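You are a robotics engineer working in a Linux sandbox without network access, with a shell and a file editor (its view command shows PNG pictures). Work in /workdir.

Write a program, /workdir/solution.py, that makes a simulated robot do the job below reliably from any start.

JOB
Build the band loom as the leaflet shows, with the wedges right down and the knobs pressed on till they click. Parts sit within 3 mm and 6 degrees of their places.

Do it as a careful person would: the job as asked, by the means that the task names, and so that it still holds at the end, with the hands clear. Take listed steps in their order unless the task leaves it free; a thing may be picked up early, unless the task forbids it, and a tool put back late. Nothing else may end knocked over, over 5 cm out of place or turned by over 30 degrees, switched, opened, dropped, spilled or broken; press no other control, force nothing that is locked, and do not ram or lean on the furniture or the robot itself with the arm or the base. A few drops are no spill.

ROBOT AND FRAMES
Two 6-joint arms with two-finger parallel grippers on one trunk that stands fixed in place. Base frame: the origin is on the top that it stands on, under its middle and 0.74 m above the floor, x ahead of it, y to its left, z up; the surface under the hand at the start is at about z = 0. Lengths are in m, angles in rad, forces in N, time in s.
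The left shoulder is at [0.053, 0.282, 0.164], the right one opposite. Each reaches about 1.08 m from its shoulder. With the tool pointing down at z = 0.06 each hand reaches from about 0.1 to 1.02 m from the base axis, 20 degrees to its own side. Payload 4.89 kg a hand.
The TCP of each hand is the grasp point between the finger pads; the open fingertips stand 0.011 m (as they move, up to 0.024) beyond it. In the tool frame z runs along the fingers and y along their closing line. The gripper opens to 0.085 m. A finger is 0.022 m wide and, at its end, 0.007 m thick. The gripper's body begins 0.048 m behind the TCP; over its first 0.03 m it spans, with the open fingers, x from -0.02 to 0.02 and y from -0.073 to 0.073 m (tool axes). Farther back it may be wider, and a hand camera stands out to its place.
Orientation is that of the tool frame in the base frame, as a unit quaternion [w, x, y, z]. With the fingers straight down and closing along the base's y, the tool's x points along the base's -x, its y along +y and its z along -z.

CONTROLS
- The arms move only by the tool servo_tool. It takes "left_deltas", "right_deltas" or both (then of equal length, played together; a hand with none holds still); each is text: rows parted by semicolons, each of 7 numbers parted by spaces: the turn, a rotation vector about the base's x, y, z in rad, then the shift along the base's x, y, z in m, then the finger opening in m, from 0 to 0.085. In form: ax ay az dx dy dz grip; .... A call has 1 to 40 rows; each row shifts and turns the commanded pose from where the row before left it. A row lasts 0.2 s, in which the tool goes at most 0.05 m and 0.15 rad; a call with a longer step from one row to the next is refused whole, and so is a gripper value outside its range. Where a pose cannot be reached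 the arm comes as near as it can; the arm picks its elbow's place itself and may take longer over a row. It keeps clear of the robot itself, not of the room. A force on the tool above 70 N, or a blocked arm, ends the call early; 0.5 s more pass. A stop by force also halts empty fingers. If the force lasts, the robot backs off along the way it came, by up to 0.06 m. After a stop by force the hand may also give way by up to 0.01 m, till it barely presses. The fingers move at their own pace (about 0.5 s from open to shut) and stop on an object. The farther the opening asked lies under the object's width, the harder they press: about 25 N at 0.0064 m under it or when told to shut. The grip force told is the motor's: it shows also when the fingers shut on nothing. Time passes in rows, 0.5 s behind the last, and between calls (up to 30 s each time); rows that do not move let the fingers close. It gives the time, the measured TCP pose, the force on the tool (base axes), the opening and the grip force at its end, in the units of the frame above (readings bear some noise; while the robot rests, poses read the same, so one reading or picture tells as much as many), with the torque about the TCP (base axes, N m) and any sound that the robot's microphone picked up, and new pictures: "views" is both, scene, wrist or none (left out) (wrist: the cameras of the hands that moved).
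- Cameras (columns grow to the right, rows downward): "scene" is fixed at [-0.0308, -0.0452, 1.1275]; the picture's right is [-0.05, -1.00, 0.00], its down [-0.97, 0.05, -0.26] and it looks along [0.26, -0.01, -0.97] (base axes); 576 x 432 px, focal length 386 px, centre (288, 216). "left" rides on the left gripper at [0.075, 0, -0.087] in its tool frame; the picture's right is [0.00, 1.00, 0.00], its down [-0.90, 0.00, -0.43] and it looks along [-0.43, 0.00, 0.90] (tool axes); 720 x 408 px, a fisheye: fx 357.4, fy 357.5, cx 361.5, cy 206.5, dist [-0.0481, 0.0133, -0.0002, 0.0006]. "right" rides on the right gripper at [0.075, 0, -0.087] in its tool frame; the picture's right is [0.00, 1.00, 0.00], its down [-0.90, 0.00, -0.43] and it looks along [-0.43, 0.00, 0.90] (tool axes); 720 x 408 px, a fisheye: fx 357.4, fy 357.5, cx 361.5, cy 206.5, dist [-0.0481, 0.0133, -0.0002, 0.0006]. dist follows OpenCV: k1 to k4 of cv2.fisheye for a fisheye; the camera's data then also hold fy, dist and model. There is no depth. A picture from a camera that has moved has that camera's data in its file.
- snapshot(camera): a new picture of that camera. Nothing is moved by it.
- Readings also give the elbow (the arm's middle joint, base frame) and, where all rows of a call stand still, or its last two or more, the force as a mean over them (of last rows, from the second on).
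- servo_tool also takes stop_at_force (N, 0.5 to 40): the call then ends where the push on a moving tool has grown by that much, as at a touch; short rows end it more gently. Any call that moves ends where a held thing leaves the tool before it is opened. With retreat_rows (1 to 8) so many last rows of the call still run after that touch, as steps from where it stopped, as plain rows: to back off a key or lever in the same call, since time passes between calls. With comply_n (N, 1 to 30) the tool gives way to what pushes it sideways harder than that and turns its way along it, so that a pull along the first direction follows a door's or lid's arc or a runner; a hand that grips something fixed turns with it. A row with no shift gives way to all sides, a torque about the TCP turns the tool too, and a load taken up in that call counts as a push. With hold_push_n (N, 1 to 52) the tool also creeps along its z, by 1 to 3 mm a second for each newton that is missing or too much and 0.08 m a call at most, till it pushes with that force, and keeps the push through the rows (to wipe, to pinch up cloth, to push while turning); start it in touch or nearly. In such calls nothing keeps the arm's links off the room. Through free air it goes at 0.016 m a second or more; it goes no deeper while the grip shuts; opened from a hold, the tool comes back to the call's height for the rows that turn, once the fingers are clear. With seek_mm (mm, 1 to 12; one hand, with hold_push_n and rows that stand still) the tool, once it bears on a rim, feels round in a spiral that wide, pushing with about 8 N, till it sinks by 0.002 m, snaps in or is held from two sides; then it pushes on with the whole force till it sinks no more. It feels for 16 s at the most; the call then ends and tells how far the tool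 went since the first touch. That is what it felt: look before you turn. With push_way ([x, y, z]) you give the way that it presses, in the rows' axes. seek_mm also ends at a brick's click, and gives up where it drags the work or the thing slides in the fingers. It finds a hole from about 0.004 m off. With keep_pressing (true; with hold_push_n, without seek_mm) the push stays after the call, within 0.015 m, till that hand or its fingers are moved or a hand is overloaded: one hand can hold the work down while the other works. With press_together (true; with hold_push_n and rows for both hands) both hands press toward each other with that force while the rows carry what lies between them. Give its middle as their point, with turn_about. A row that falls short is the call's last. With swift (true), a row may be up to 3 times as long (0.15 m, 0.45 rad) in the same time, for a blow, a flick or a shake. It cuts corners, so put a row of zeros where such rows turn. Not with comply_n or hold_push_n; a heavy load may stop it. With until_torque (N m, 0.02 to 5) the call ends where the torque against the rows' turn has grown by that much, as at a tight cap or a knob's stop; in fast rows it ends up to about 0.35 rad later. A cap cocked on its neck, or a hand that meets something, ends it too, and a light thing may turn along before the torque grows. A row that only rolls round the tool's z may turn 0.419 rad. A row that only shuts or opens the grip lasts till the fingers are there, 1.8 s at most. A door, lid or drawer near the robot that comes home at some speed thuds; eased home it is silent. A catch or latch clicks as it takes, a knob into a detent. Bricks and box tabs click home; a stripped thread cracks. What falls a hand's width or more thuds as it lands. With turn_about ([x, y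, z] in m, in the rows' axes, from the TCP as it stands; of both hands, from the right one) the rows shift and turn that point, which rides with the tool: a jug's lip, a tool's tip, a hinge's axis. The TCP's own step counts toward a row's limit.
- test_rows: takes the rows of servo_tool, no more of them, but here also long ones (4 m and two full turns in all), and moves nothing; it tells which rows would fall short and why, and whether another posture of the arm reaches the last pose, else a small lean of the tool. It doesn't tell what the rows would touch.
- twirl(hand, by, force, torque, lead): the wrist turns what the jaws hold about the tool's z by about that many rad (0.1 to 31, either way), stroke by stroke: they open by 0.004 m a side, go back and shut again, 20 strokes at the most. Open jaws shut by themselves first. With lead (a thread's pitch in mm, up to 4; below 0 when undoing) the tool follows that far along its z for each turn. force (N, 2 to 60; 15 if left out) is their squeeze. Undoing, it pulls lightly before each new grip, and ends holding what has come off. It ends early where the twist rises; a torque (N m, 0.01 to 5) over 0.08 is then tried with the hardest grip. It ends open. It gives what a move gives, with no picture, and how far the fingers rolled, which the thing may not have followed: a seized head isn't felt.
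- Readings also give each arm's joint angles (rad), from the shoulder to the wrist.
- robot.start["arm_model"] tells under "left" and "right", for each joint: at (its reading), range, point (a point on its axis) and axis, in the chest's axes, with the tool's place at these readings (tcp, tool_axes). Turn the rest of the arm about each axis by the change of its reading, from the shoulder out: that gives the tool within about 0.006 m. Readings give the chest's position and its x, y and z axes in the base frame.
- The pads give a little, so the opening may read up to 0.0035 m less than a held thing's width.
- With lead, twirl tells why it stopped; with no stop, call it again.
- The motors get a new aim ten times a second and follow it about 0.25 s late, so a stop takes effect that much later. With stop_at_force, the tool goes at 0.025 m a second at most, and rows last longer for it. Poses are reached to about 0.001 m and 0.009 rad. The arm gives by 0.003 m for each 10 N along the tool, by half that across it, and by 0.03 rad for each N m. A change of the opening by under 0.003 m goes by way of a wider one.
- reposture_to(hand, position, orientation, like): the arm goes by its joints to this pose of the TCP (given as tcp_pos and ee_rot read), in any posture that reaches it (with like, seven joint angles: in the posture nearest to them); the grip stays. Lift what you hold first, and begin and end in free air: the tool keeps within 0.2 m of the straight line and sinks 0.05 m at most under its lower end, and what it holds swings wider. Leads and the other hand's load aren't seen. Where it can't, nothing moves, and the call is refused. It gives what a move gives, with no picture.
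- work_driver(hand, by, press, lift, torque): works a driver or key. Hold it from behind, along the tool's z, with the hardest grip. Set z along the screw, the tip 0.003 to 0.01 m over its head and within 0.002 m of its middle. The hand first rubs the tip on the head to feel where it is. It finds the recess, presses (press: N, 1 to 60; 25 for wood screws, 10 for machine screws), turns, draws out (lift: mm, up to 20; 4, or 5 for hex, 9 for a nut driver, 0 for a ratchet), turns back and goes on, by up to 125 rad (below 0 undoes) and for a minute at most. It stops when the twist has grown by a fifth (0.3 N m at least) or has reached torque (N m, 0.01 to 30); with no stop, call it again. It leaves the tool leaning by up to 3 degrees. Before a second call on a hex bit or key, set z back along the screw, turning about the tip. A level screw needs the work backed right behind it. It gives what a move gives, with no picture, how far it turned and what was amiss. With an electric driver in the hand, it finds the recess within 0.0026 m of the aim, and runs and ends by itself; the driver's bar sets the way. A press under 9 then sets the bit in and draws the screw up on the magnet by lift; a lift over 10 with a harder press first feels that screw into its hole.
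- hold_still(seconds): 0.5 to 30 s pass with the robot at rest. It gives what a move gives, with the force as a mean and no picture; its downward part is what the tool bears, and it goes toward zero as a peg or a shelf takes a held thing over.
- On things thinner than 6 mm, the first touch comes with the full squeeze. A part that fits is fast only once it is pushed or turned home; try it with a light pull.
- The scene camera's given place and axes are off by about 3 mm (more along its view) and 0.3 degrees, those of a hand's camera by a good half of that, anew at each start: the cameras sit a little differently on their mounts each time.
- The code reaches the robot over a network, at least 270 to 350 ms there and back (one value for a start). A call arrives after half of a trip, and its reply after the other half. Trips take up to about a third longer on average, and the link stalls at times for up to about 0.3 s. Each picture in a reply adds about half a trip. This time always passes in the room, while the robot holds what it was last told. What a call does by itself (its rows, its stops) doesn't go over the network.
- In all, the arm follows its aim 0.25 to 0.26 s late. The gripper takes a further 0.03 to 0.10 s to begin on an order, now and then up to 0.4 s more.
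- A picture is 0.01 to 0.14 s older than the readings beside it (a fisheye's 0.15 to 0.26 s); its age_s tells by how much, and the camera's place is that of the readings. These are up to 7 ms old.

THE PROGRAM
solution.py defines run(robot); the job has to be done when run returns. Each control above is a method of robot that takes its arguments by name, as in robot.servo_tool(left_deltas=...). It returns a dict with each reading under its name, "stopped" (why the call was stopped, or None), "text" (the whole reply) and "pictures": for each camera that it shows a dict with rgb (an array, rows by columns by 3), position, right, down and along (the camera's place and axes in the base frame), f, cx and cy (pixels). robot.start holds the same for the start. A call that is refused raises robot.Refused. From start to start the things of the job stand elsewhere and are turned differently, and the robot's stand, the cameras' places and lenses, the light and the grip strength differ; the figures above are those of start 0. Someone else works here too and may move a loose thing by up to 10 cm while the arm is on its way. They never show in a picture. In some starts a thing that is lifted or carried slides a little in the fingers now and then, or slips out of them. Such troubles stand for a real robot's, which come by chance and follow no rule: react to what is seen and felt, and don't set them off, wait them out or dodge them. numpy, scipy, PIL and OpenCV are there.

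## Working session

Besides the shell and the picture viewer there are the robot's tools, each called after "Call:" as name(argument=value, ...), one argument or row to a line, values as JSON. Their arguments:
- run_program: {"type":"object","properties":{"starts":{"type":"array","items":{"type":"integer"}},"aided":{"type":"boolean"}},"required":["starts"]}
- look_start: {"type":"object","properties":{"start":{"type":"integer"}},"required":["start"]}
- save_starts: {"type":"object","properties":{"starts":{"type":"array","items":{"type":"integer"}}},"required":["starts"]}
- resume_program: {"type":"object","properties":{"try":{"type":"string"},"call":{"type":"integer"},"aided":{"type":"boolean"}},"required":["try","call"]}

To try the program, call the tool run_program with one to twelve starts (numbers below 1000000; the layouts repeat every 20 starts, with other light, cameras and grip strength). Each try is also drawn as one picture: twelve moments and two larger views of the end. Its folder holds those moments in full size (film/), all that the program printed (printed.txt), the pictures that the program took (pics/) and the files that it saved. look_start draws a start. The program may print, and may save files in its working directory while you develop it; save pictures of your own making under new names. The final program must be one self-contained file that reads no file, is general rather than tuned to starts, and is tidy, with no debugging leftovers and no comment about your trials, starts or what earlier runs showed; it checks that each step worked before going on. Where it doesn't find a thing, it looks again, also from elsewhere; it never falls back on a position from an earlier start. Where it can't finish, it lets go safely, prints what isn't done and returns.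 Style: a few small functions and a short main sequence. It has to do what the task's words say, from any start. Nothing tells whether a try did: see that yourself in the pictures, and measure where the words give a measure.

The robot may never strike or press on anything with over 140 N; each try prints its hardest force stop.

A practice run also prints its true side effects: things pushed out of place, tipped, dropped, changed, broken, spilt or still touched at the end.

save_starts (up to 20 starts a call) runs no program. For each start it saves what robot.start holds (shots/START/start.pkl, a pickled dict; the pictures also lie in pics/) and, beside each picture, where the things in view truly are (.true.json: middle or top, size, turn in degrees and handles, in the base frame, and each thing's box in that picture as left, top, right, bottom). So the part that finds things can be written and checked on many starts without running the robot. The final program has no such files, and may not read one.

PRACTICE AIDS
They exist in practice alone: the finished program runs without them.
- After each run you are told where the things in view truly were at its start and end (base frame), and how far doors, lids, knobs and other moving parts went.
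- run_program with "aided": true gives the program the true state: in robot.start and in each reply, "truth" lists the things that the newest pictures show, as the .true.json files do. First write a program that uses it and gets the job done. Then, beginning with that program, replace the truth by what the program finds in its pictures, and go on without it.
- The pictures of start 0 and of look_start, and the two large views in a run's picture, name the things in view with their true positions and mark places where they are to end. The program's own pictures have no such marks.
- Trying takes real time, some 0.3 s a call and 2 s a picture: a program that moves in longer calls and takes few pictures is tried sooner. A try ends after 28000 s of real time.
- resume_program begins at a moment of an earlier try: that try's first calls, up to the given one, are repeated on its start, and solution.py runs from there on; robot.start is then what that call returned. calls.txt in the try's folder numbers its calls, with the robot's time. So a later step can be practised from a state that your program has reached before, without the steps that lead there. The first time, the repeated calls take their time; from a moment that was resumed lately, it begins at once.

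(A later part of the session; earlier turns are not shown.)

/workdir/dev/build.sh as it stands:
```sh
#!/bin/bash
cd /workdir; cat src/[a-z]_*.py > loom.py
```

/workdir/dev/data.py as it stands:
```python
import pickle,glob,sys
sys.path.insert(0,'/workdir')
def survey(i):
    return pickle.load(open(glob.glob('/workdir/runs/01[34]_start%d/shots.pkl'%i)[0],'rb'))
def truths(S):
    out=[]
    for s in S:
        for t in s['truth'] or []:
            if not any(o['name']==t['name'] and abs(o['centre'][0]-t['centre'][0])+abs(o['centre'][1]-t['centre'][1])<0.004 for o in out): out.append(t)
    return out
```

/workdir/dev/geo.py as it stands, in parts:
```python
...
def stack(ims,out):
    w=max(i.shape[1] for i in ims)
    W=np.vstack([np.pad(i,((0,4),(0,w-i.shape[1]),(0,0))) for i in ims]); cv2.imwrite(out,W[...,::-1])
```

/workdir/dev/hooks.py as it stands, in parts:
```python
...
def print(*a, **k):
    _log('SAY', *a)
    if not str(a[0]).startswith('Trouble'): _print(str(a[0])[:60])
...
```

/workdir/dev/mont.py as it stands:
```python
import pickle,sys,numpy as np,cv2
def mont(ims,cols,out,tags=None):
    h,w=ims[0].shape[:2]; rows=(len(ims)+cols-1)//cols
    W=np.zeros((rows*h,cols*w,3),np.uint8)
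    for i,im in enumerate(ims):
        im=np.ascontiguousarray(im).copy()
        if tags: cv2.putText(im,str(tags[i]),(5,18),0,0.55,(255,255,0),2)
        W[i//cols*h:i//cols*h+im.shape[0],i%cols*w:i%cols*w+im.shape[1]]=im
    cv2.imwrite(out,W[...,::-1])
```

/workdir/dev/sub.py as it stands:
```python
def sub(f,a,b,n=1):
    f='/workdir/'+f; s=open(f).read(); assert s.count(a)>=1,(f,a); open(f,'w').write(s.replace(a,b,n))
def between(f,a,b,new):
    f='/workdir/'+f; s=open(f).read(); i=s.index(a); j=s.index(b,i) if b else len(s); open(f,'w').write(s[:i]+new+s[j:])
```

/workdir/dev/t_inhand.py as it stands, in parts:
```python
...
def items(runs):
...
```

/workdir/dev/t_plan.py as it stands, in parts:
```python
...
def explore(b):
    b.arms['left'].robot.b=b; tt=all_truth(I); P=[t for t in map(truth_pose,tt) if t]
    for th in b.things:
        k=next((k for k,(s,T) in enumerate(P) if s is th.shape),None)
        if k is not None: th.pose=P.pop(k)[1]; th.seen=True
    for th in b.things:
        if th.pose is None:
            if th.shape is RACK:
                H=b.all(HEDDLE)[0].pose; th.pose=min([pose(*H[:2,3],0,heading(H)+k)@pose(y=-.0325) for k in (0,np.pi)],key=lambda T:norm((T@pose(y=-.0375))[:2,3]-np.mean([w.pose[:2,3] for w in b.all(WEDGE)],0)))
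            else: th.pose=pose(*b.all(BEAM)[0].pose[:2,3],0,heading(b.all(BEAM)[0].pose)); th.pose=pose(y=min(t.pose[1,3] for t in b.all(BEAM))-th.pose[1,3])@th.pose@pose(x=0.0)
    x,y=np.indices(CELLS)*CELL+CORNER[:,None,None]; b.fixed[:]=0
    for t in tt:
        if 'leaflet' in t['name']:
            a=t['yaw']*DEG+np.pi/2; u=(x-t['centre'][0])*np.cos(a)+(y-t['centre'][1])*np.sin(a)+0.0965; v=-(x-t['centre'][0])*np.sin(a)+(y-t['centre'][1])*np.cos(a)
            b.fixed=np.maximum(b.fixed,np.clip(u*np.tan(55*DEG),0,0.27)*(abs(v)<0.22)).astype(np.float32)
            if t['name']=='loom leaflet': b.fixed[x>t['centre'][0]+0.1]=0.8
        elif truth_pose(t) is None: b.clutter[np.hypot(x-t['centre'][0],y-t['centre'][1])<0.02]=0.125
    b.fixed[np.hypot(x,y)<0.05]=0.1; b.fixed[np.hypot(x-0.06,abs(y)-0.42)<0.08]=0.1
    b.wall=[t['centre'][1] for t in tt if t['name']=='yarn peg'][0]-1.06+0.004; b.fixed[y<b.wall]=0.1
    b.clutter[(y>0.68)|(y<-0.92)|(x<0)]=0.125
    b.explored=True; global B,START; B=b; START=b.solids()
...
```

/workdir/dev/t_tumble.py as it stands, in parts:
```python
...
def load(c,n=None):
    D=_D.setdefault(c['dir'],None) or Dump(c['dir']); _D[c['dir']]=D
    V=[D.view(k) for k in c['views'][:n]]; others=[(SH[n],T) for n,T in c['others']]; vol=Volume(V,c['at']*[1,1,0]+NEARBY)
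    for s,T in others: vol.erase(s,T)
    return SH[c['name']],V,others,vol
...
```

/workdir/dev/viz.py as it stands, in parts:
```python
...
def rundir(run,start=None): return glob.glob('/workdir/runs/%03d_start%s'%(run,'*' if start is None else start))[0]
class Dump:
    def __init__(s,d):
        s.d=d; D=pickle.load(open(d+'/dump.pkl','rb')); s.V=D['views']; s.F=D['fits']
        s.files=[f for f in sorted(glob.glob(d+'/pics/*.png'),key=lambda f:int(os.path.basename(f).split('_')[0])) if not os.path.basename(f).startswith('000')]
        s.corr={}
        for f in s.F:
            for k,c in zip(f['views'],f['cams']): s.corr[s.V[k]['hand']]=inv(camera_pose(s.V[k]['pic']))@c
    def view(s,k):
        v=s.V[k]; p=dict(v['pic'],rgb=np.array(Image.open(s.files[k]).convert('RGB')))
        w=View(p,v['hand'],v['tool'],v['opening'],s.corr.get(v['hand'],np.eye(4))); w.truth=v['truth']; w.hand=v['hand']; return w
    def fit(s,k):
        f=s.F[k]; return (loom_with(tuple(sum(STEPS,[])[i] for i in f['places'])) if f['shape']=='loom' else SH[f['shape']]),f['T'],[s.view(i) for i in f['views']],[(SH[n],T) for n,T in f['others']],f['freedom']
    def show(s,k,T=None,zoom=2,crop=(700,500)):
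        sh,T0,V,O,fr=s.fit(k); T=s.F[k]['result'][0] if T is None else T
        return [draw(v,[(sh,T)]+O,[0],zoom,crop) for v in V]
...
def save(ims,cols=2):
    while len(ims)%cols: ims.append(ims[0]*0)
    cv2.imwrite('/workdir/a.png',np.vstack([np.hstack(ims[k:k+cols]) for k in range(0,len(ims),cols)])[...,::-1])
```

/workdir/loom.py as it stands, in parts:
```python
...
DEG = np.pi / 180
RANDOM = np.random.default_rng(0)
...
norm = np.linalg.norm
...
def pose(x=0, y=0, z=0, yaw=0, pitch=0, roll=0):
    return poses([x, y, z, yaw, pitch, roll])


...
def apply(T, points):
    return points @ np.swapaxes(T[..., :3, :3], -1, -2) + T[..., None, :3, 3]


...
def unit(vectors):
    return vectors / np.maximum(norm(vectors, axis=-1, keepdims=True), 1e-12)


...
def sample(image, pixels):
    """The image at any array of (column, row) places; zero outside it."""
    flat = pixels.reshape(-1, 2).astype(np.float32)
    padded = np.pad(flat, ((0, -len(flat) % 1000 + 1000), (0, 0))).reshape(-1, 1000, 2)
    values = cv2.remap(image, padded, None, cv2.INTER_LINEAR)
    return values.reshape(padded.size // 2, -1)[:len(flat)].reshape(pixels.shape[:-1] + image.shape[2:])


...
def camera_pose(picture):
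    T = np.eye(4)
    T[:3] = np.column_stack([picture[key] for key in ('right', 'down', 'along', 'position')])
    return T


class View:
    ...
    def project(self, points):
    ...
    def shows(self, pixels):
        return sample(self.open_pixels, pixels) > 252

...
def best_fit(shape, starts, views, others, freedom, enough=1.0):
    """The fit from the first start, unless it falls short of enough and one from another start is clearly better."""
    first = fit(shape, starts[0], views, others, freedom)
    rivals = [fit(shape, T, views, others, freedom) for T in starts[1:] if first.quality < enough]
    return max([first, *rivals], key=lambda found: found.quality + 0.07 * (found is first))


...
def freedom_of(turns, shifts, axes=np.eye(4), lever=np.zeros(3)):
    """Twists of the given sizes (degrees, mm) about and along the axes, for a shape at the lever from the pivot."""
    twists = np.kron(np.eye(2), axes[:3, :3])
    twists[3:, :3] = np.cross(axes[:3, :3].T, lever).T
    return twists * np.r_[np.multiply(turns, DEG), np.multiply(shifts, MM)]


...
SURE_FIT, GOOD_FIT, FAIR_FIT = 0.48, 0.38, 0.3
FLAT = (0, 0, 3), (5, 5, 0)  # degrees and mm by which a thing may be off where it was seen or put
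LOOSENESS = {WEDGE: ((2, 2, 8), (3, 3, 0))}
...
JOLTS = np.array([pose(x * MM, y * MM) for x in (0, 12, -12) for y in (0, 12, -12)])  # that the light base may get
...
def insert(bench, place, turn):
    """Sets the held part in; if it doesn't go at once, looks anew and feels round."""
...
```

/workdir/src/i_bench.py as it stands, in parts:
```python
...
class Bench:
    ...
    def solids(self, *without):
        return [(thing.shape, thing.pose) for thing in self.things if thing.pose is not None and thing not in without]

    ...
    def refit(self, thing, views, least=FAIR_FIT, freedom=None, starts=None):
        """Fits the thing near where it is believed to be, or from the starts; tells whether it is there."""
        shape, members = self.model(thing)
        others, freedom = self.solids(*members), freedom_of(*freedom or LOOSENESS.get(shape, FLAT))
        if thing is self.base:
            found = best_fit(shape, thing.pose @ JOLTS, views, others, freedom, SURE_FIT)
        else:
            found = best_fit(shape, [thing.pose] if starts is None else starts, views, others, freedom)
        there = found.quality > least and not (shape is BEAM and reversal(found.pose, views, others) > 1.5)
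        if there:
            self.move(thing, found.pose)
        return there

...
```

```bash
cd /workdir; grep -h "loom_f\|click_ loom\|mount loom\|catche loom" runs/03[012]_*/log.txt | awk '{for(i=1;i<=NF;i++) if($i ~ /^q0/) print $3, substr($i,2)}' | python -c "
import sys,numpy as np,collections
A=collections.defaultdict(list)
for l in sys.stdin: k,v=l.split(); A[k].append(float(v))
for k,v in A.items(): print(k,len(v),np.percentile(v,[0,1,3,10,50]).round(2))"; grep calibrate runs/032_start212/log.txt; grep "loom_f" runs/032_start212/log.txt | tail -4 | cut -c1-120
cat > /tmp/v.py <<'E'
import sys; sys.path[:0]=['/workdir/dev']
from viz import *
D=Dump(rundir(32,212)); ims=D.show(86,crop=(1440,816))
save(ims,1)
E
rm -f a.png; OMP_NUM_THREADS=1 python /tmp/v.py
```

```text
loom_f 379 [0.27 0.29 0.36 0.44 0.56]
catche 152 [0.23 0.3  0.34 0.42 0.54]
mount 327 [0.33 0.39 0.43 0.49 0.58]
click_ 59 [0.22 0.23 0.24 0.35 0.43]
[42] calibrate ['-1.9 1.0 -1.8 | -0.1 -0.6 -1.6', '0.3 3.3 0.5 | 1.4 1.3 3.4'] err -0 1 0
[243]     fit#72 loom_f loom v65 q0.62 n455 d 0.1 -0.8 0.0 / 0.0 0.0 -0.3 err 1 0 0
[264]     fit#80 loom_f loom v70 q0.51 n697 d 0.3 -0.2 0.0 / 0.0 0.0 0.1 err 0 1 0
[277]     fit#86 loom_f loom v73 q0.29 n400 d -0.6 2.9 0.0 / 0.0 0.0 1.1 err -1 4 0
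[296]     fit#89 loom_f loom v79 q0.30 n421 d -0.7 2.6 0.0 / 0.0 0.0 1.0 err -1 4 0
```

View /workdir/a.png

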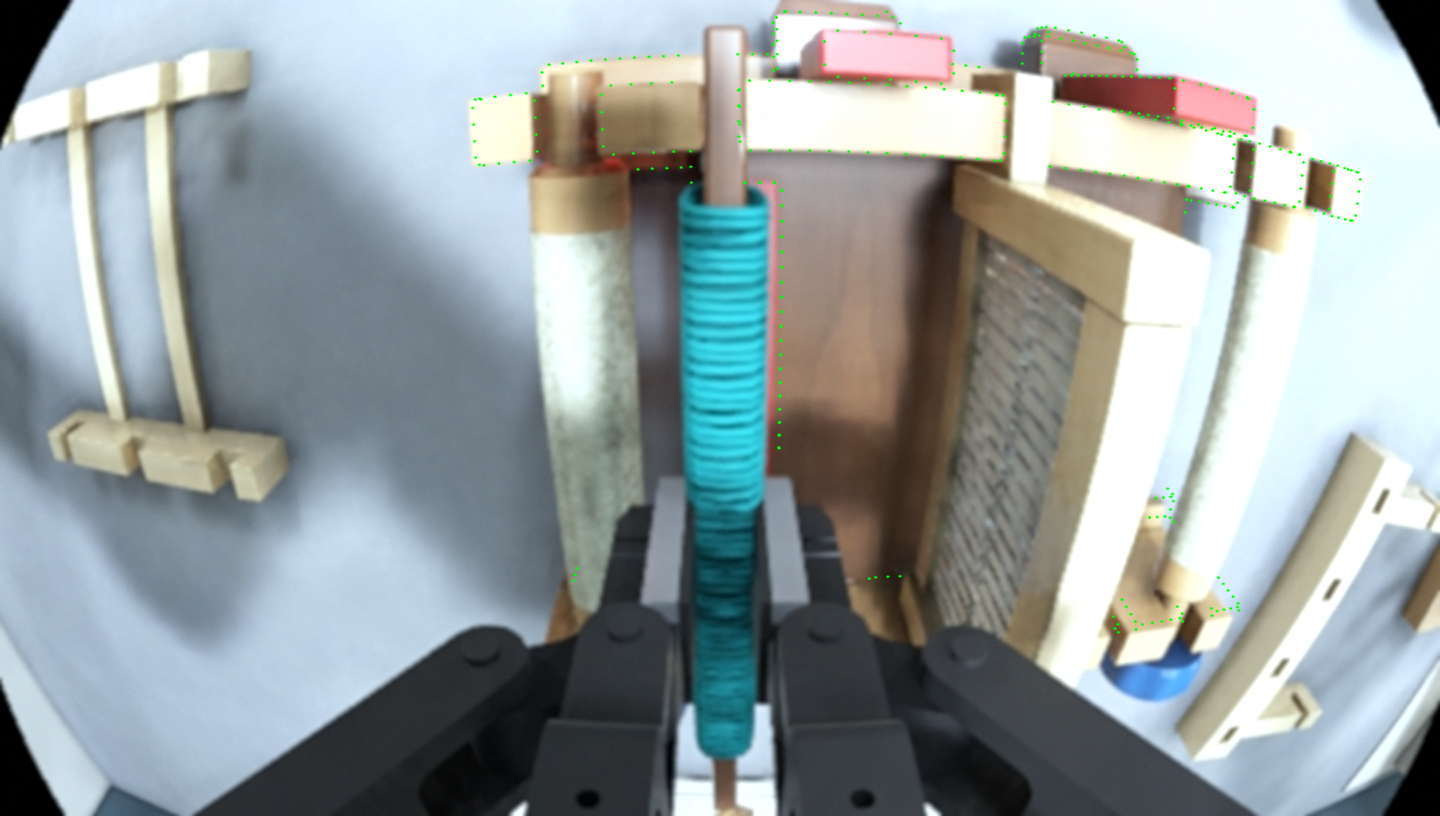

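```bash
cd /workdir; cat > dev/t_loomz.py <<'E'
"""loom fits with and without freedom in height/tilt"""
from viz import *
R=[]
FR=[((0,0,3),(5,5,0)),((0,0,3),(5,5,1.5)),((0.4,0.4,3),(5,5,1.5))]
for d in sorted(sum([glob.glob('/workdir/runs/%03d_*'%int(r)) for r in sys.argv[1:]],[])):
    D=Dump(d)
    for k,f in enumerate(D.F):
        if not (f['who'].startswith(('loom_f','catche','click')) and len(f['places'])>=6): continue
        sh,T,V,O,fr=D.fit(k); T=f['result'][0]
        tb=[np.array(t['centre']) for t in V[0].truth if t['name']=='loom base']
        if not tb: continue
        r=[len(f['places']),f['who'].startswith('loom_f')]
        for a in FR:
            g=fit(sh,T,V,O,freedom_of(*a)); r+=[g.quality,norm((tb[0]-g.pose[:3,3])[:2])*1000,g.pose[2,3]*1000]
        a=RANDOM.uniform(0,7); W=T@pose(*RANDOM.uniform(0.03,0.08)*np.array([np.cos(a),np.sin(a)]))
        r+=[max(fit(sh,W@J,V,O,freedom_of(*FR[0])).quality for J in JOLTS[:3]),max(fit(sh,W@J,V,O,freedom_of(*FR[1])).quality for J in JOLTS[:3])]
        R.append(r)
        if r[2]<0.36: print(d[-3:],k,f['who'],np.round(r,2).tolist(),flush=True)
R=np.array(R,float); print(len(R))
for j in range(3): print(FR[j],'q',np.percentile(R[:,2+3*j],[0,3,10,50]).round(2),'err',np.percentile(R[:,3+3*j],[50,90,100]).round(1),'z sd',R[:,4+3*j].std().round(1))
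print('wrong',np.percentile(R[:,-2:],[50,90,99,100],axis=0).round(2).T)
E
export OMP_NUM_THREADS=1; (timeout 560 python dev/t_loomz.py 31 > o1.txt & timeout 560 python dev/t_loomz.py 32 > o2.txt; wait); cat o1.txt o2.txt
```

```text
162 65 click_knob [9.0, 0.0, 0.3, 1.61, -0.0, 0.43, 1.61, 2.24, 0.43, 1.34, 2.01, 0.1, 0.1]
169 118 click_knob [10.0, 0.0, 0.32, 1.89, 0.0, 0.42, 2.16, 1.74, 0.45, 1.27, 1.11, 0.13, 0.11]
97
((0, 0, 3), (5, 5, 0)) q [0.3  0.38 0.41 0.49] err [1.5 2.4 3.2] z sd 0.0
((0, 0, 3), (5, 5, 1.5)) q [0.42 0.43 0.46 0.53] err [1.5 2.4 3. ] z sd 0.8
((0.4, 0.4, 3), (5, 5, 1.5)) q [0.43 0.45 0.46 0.53] err [1.5 2.3 3.1] z sd 0.7
wrong [[0.15 0.23 0.3  0.3 ]
 [0.15 0.24 0.32 0.34]]
210 60 click_knob [9.0, 0.0, 0.35, 1.54, 0.0, 0.45, 1.08, 1.82, 0.52, 1.99, 1.31, 0.1, 0.11]
212 86 loom_frame [11.0, 1.0, 0.29, 4.15, 0.0, 0.34, 3.77, 0.91, 0.34, 3.76, 1.13, 0.16, 0.17]
212 89 loom_frame [11.0, 1.0, 0.31, 3.93, 0.0, 0.35, 3.77, 0.71, 0.36, 3.69, 1.04, 0.16, 0.16]
93
((0, 0, 3), (5, 5, 0)) q [0.29 0.36 0.41 0.5 ] err [1.4 2.7 5.3] z sd 0.0
((0, 0, 3), (5, 5, 1.5)) q [0.34 0.44 0.47 0.54] err [1.5 2.6 3.8] z sd 0.7
((0.4, 0.4, 3), (5, 5, 1.5)) q [0.34 0.45 0.49 0.56] err [1.4 2.6 3.9] z sd 0.6
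wrong [[0.16 0.25 0.34 0.36]
 [0.17 0.26 0.31 0.35]]
```

```bash
cd /workdir; sed -e "s/len(f\['places'\])>=6/len(f['places'])<6/" -e "s/FR=\[.*/FR=[((0,0,3),(5,5,0)),((0,0,3),(5,5,1.5)),((0,0,3),(5,5,0.7))]/" -e "s/r+=\[max(fit.*/r+=[0,0]/" dev/t_loomz.py > /tmp/t2.py; export OMP_NUM_THREADS=1; (PYTHONPATH=$PYTHONPATH:/workdir/dev timeout 560 python /tmp/t2.py 31 > o1.txt & PYTHONPATH=$PYTHONPATH:/workdir/dev timeout 560 python /tmp/t2.py 32 > o2.txt; wait); cat o1.txt o2.txt
```

```text
145 30 loom_frame [4.0, 1.0, 0.36, 0.61, 0.0, 0.49, 0.68, 1.69, 0.48, 0.54, 1.43, 0.0, 0.0]
162 19 loom_frame [0.0, 1.0, 0.33, 1.94, -0.0, 0.51, 1.36, 2.08, 0.48, 1.39, 1.39, 0.0, 0.0]
169 56 catches [1.0, 0.0, 0.35, 3.11, 0.0, 0.51, 2.26, 1.49, 0.51, 2.36, 1.23, 0.0, 0.0]
98
((0, 0, 3), (5, 5, 0)) q [0.33 0.38 0.44 0.59] err [1.1 2.1 3.6] z sd 0.0
((0, 0, 3), (5, 5, 1.5)) q [0.49 0.5  0.54 0.63] err [1.2 2.  3.2] z sd 0.7
((0, 0, 3), (5, 5, 0.7)) q [0.48 0.49 0.51 0.63] err [1.2 2.  3. ] z sd 0.6
wrong [[0. 0. 0. 0.]
 [0. 0. 0. 0.]]
206 26 loom_frame [2.0, 1.0, 0.36, 1.63, 0.0, 0.6, 1.67, -2.11, 0.58, 1.73, -1.8, 0.0, 0.0]
84
((0, 0, 3), (5, 5, 0)) q [0.36 0.42 0.49 0.61] err [1.1 2.4 3.1] z sd 0.0
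((0, 0, 3), (5, 5, 1.5)) q [0.38 0.54 0.57 0.64] err [1.1 2.1 3.1] z sd 0.7
((0, 0, 3), (5, 5, 0.7)) q [0.37 0.54 0.56 0.63] err [1.  2.1 3.1] z sd 0.6
wrong [[0. 0. 0. 0.]
 [0. 0. 0. 0.]]
```

```bash
cd /workdir; python - <<'E'
import sys; sys.path.insert(0,'/workdir/dev')
from sub import *
sub('src/i_bench.py','''        others, freedom = self.solids(*members), freedom_of(*freedom or LOOSENESS.get(shape, FLAT))
        if thing is self.base:
            found = best_fit(shape, thing.pose @ JOLTS, views, others, freedom, SURE_FIT)
        else:
''','''        others = self.solids(*members)
        if thing is self.base:
            found = best_fit(shape, thing.pose @ JOLTS, views, others, freedom_of((0, 0, 3), (5, 5, 1.5)), SURE_FIT)
            found.pose[2, 3] = 0  # a height off the table is the camera's error
        else:
            freedom = freedom_of(*freedom or LOOSENESS.get(shape, FLAT))
''')
E
bash dev/mk.sh; ls start0/pics; python - <<'E'
import json,glob
f=glob.glob('/workdir/shots/0/pics/*scene*.true.json')+glob.glob('/workdir/shots/0/*scene*.true.json')
print(f); d=json.load(open(f[0])); print(str(d)[:1500])
E
```

```text
000_left.json
000_left.png
000_right.json
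000_right.png
000_scene.json
000_scene.png
['/workdir/shots/0/pics/000_scene.true.json']
{'time_s': 0.0, 'things': [{'name': 'loom base', 'centre': [0.29, -0.06, 0.016], 'size': [0.202, 0.14, 0.032], 'yaw': -102.0, 'tilt': 0, 'foot_top_z': [0.0, 0.032], 'box': [251, 179, 323, 231]}, {'name': 'loom side', 'centre': [0.296, 0.104, 0.033], 'size': [0.032, 0.224, 0.066], 'yaw': -99.0, 'tilt': 0, 'foot_top_z': [0.0, 0.066], 'box': [222, 165, 243, 244]}, {'name': 'loom side', 'centre': [0.335, -0.229, 0.033], 'size': [0.032, 0.224, 0.066], 'yaw': -88.0, 'tilt': 0, 'foot_top_z': [0.0, 0.066], 'box': [332, 148, 351, 226]}, {'name': 'loom wedge', 'centre': [0.159, 0.182, 0.045], 'size': [0.008, 0.022, 0.078], 'yaw': -83.0, 'tilt': 0, 'foot_top_z': [0.006, 0.084], 'box': [199, 245, 207, 256]}, {'name': 'loom wedge', 'centre': [0.208, 0.188, 0.045], 'size': [0.008, 0.022, 0.078], 'yaw': -83.0, 'tilt': 0, 'foot_top_z': [0.006, 0.084], 'box': [197, 228, 205, 239]}, {'name': 'loom wedge', 'centre': [0.258, 0.194, 0.045], 'size': [0.008, 0.022, 0.078], 'yaw': -83.0, 'tilt': 0, 'foot_top_z': [0.006, 0.084], 'box': [195, 210, 203, 222]}, {'name': 'loom wedge', 'centre': [0.308, 0.2, 0.045], 'size': [0.008, 0.022, 0.078], 'yaw': -83.0, 'tilt': 0, 'foot_top_z': [0.006, 0.084], 'box': [193, 194, 201, 206]}, {'name': 'heddle', 'centre': [0.225, 0.26, 0.05], 'size': [0.172, 0.014, 0.084], 'yaw': 7.0, 'tilt': 0, 'foot_top_z': [0.008, 0.092], 'box': [167, 202, 184, 261]}, {'name': 'loom beam', 'centre': [0.318, -0.287, 0.02], 'size': [0.022, 0.022, 0.187], 'yaw': -89.0, 'tilt': 90, 'foo
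```

View /workdir/start0/pics/000_scene.png

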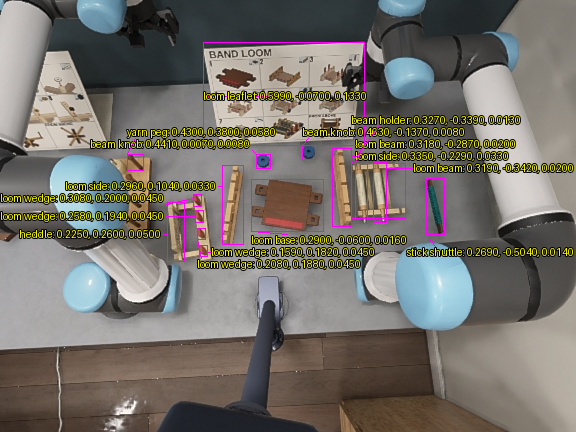

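```bash
cd /workdir; cat > dev/t_leaf.py <<'E'
from viz import *
ims={}
for d in sorted(glob.glob('/workdir/runs/03[012]_*')+glob.glob('/workdir/runs/02[6-9]_*')):
    lay=int(d.split('start')[1])%20
    if not os.path.exists(d+'/dump.pkl') or (lay in ims and ims[lay][0]>0.9): continue
    try: D=Dump(d)
    except Exception: continue
    t=[t for v in D.V for t in (v['truth'] or []) if t['name']=='loom leaflet']
    if not t: continue
    t=t[0]; T=pose(*t['centre'],(t['yaw']+90)*DEG)
    if lay==0: print(t)
    h=t['size'][2]; dpt=min(t['size'][:2]); w=max(t['size'][:2])
    u,s=np.meshgrid(np.linspace(w/2,-w/2,420),np.linspace(0.5,-0.5,300))
    P=apply(T,np.stack([s*dpt,u,s*h],-1).reshape(-1,3)).reshape(300,420,3)
    best=None
    for k,v in enumerate(D.V):
        cam=camera_pose(v['pic']); dist=norm(cam[:3,3]-T[:3,3]); front=-(unit(T[:3,3]-cam[:3,3])@T[:3,:3]@unit(np.array([-h,0,dpt])))
        if front<0.45 or unit(T[:3,3]-cam[:3,3])@cam[:3,2]<0.6: continue
        V=D.view(k); sh=V.shows(V.project(P[::20,::20])).mean()
        sc=sh**3*front*0.4/dist
        if best is None or sc>best[0]: best=(sc,V)
    if best and (lay not in ims or best[0]>ims[lay][0]): ims[lay]=(best[0],sample(best[1].picture['rgb'],best[1].project(P)))
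print({k:round(v[0],2) for k,v in sorted(ims.items())})
pickle.dump(ims,open('/tmp/leaf.pkl','wb'))
out=[]
for k in sorted(ims):
    im=ims[k][1].copy(); cv2.putText(im,str(k),(330,28),0,0.9,(255,0,0),2); out.append(im)
save(out,4)
E
rm -f a.png; OMP_NUM_THREADS=1 timeout 560 python dev/t_leaf.py
```

```text
{'name': 'loom leaflet', 'centre': [0.599, -0.07, 0.133], 'size': [0.42, 0.193, 0.265], 'yaw': -90.0, 'tilt': 0, 'foot_top_z': [0.0, 0.265]}
{'name': 'loom leaflet', 'centre': [0.599, -0.07, 0.133], 'size': [0.42, 0.193, 0.265], 'yaw': -90.0, 'tilt': 0, 'foot_top_z': [0.0, 0.265]}
{0: np.float64(0.41), 1: np.float64(0.61), 2: np.float64(0.41), 3: np.float64(0.6), 4: np.float64(0.68), 5: np.float64(0.37), 6: np.float64(0.41), 7: np.float64(0.5), 8: np.float64(0.58), 9: np.float64(0.52), 10: np.float64(0.59), 11: np.float64(0.61), 12: np.float64(0.38), 13: np.float64(0.42), 14: np.float64(0.54), 15: np.float64(0.41), 16: np.float64(0.57), 17: np.float64(0.46), 18: np.float64(0.4), 19: np.float64(0.49)}
```

View /workdir/a.png

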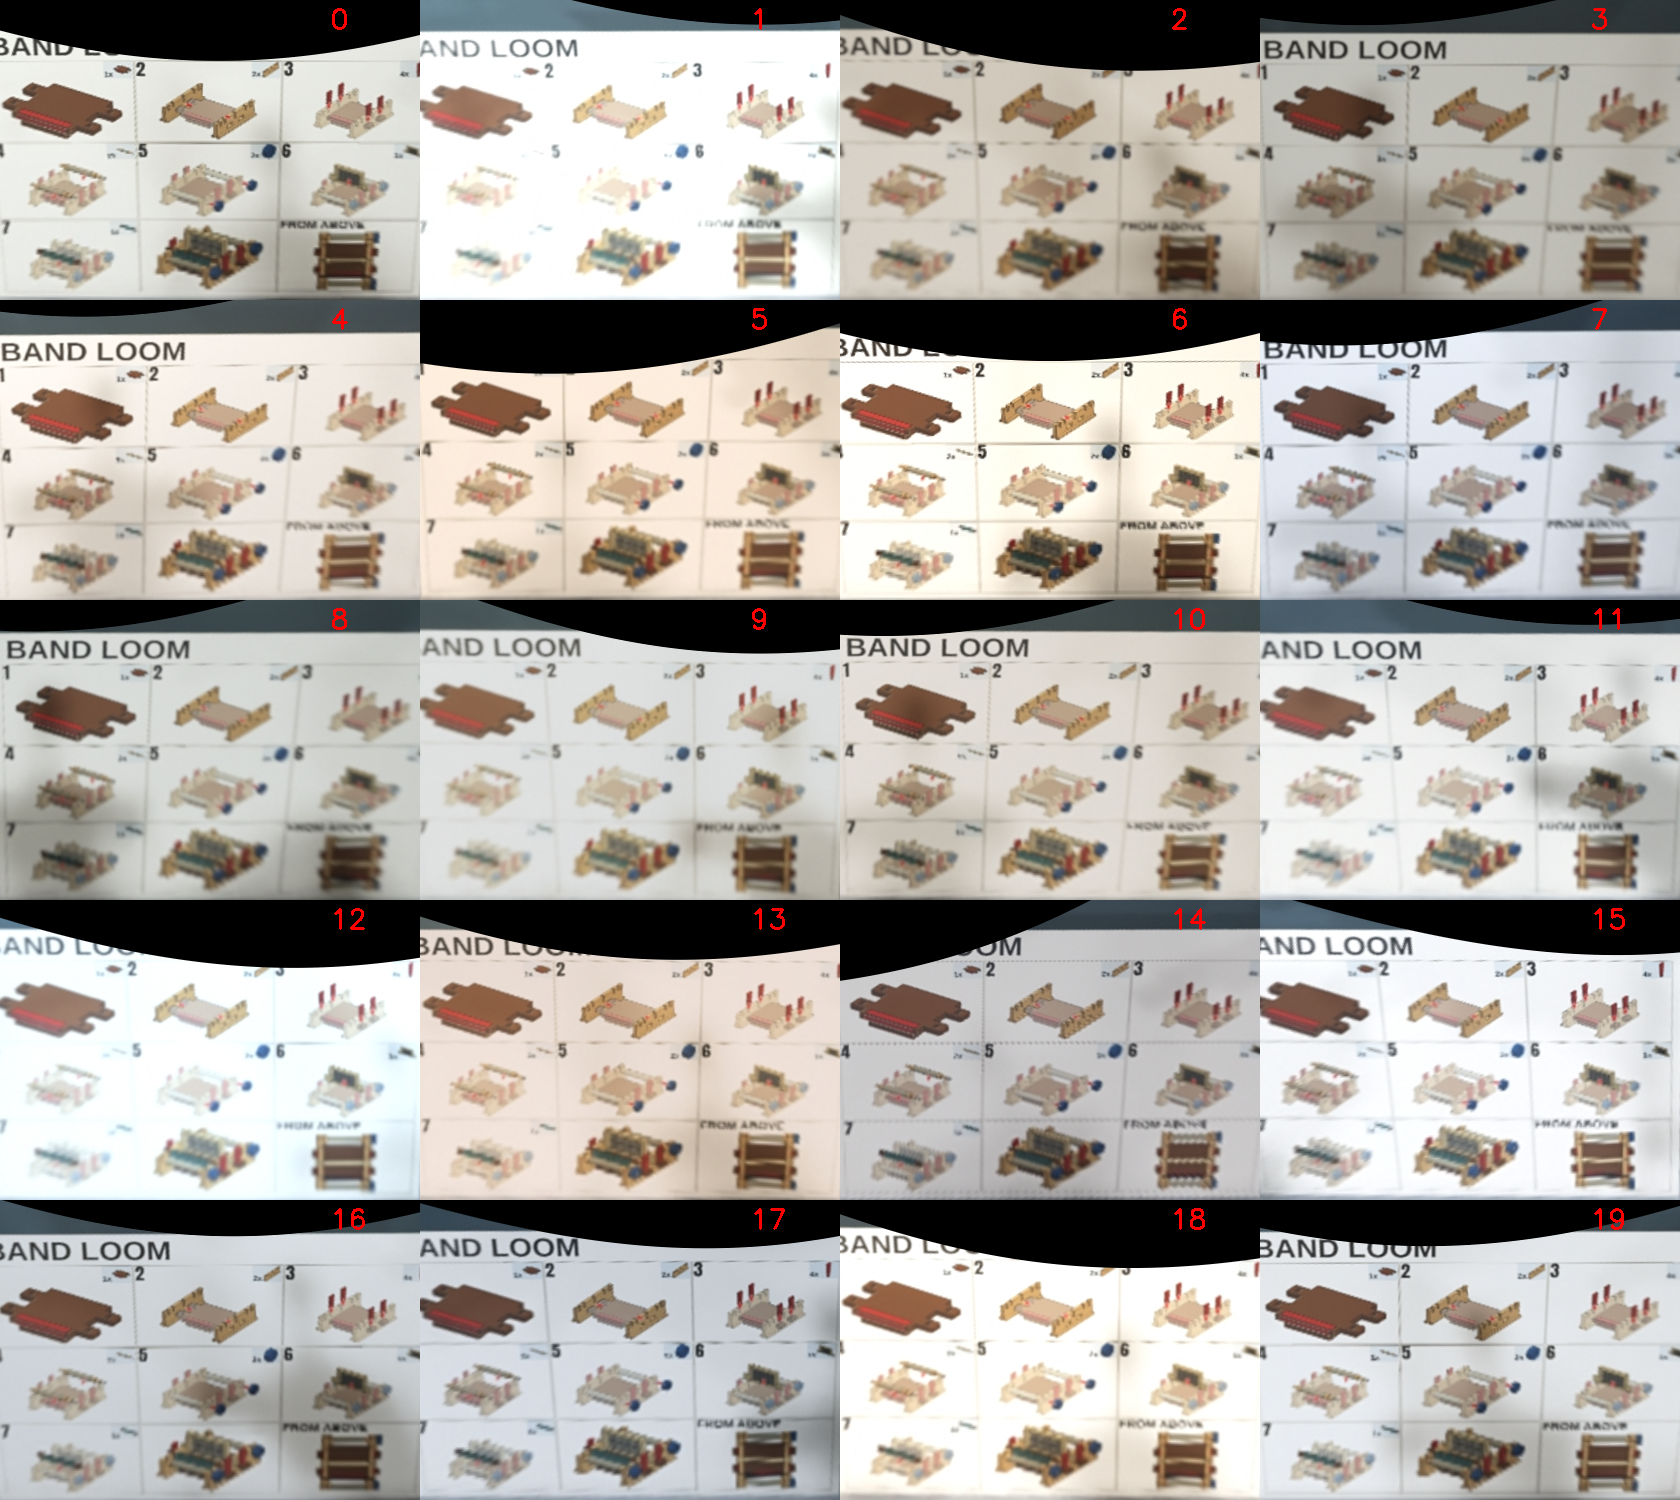

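```bash
cd /workdir; bash dev/build.sh; cp loom.py solution.py; python -m py_compile solution.py; awk 'length>120' solution.py; grep -n "truth\|open(\|pickle" solution.py; md5sum solution.py; cp solution.py /workdir/dev/final_v1.py
```

```text
2b483ff752f8c24dba0da831c9243602  solution.py
```

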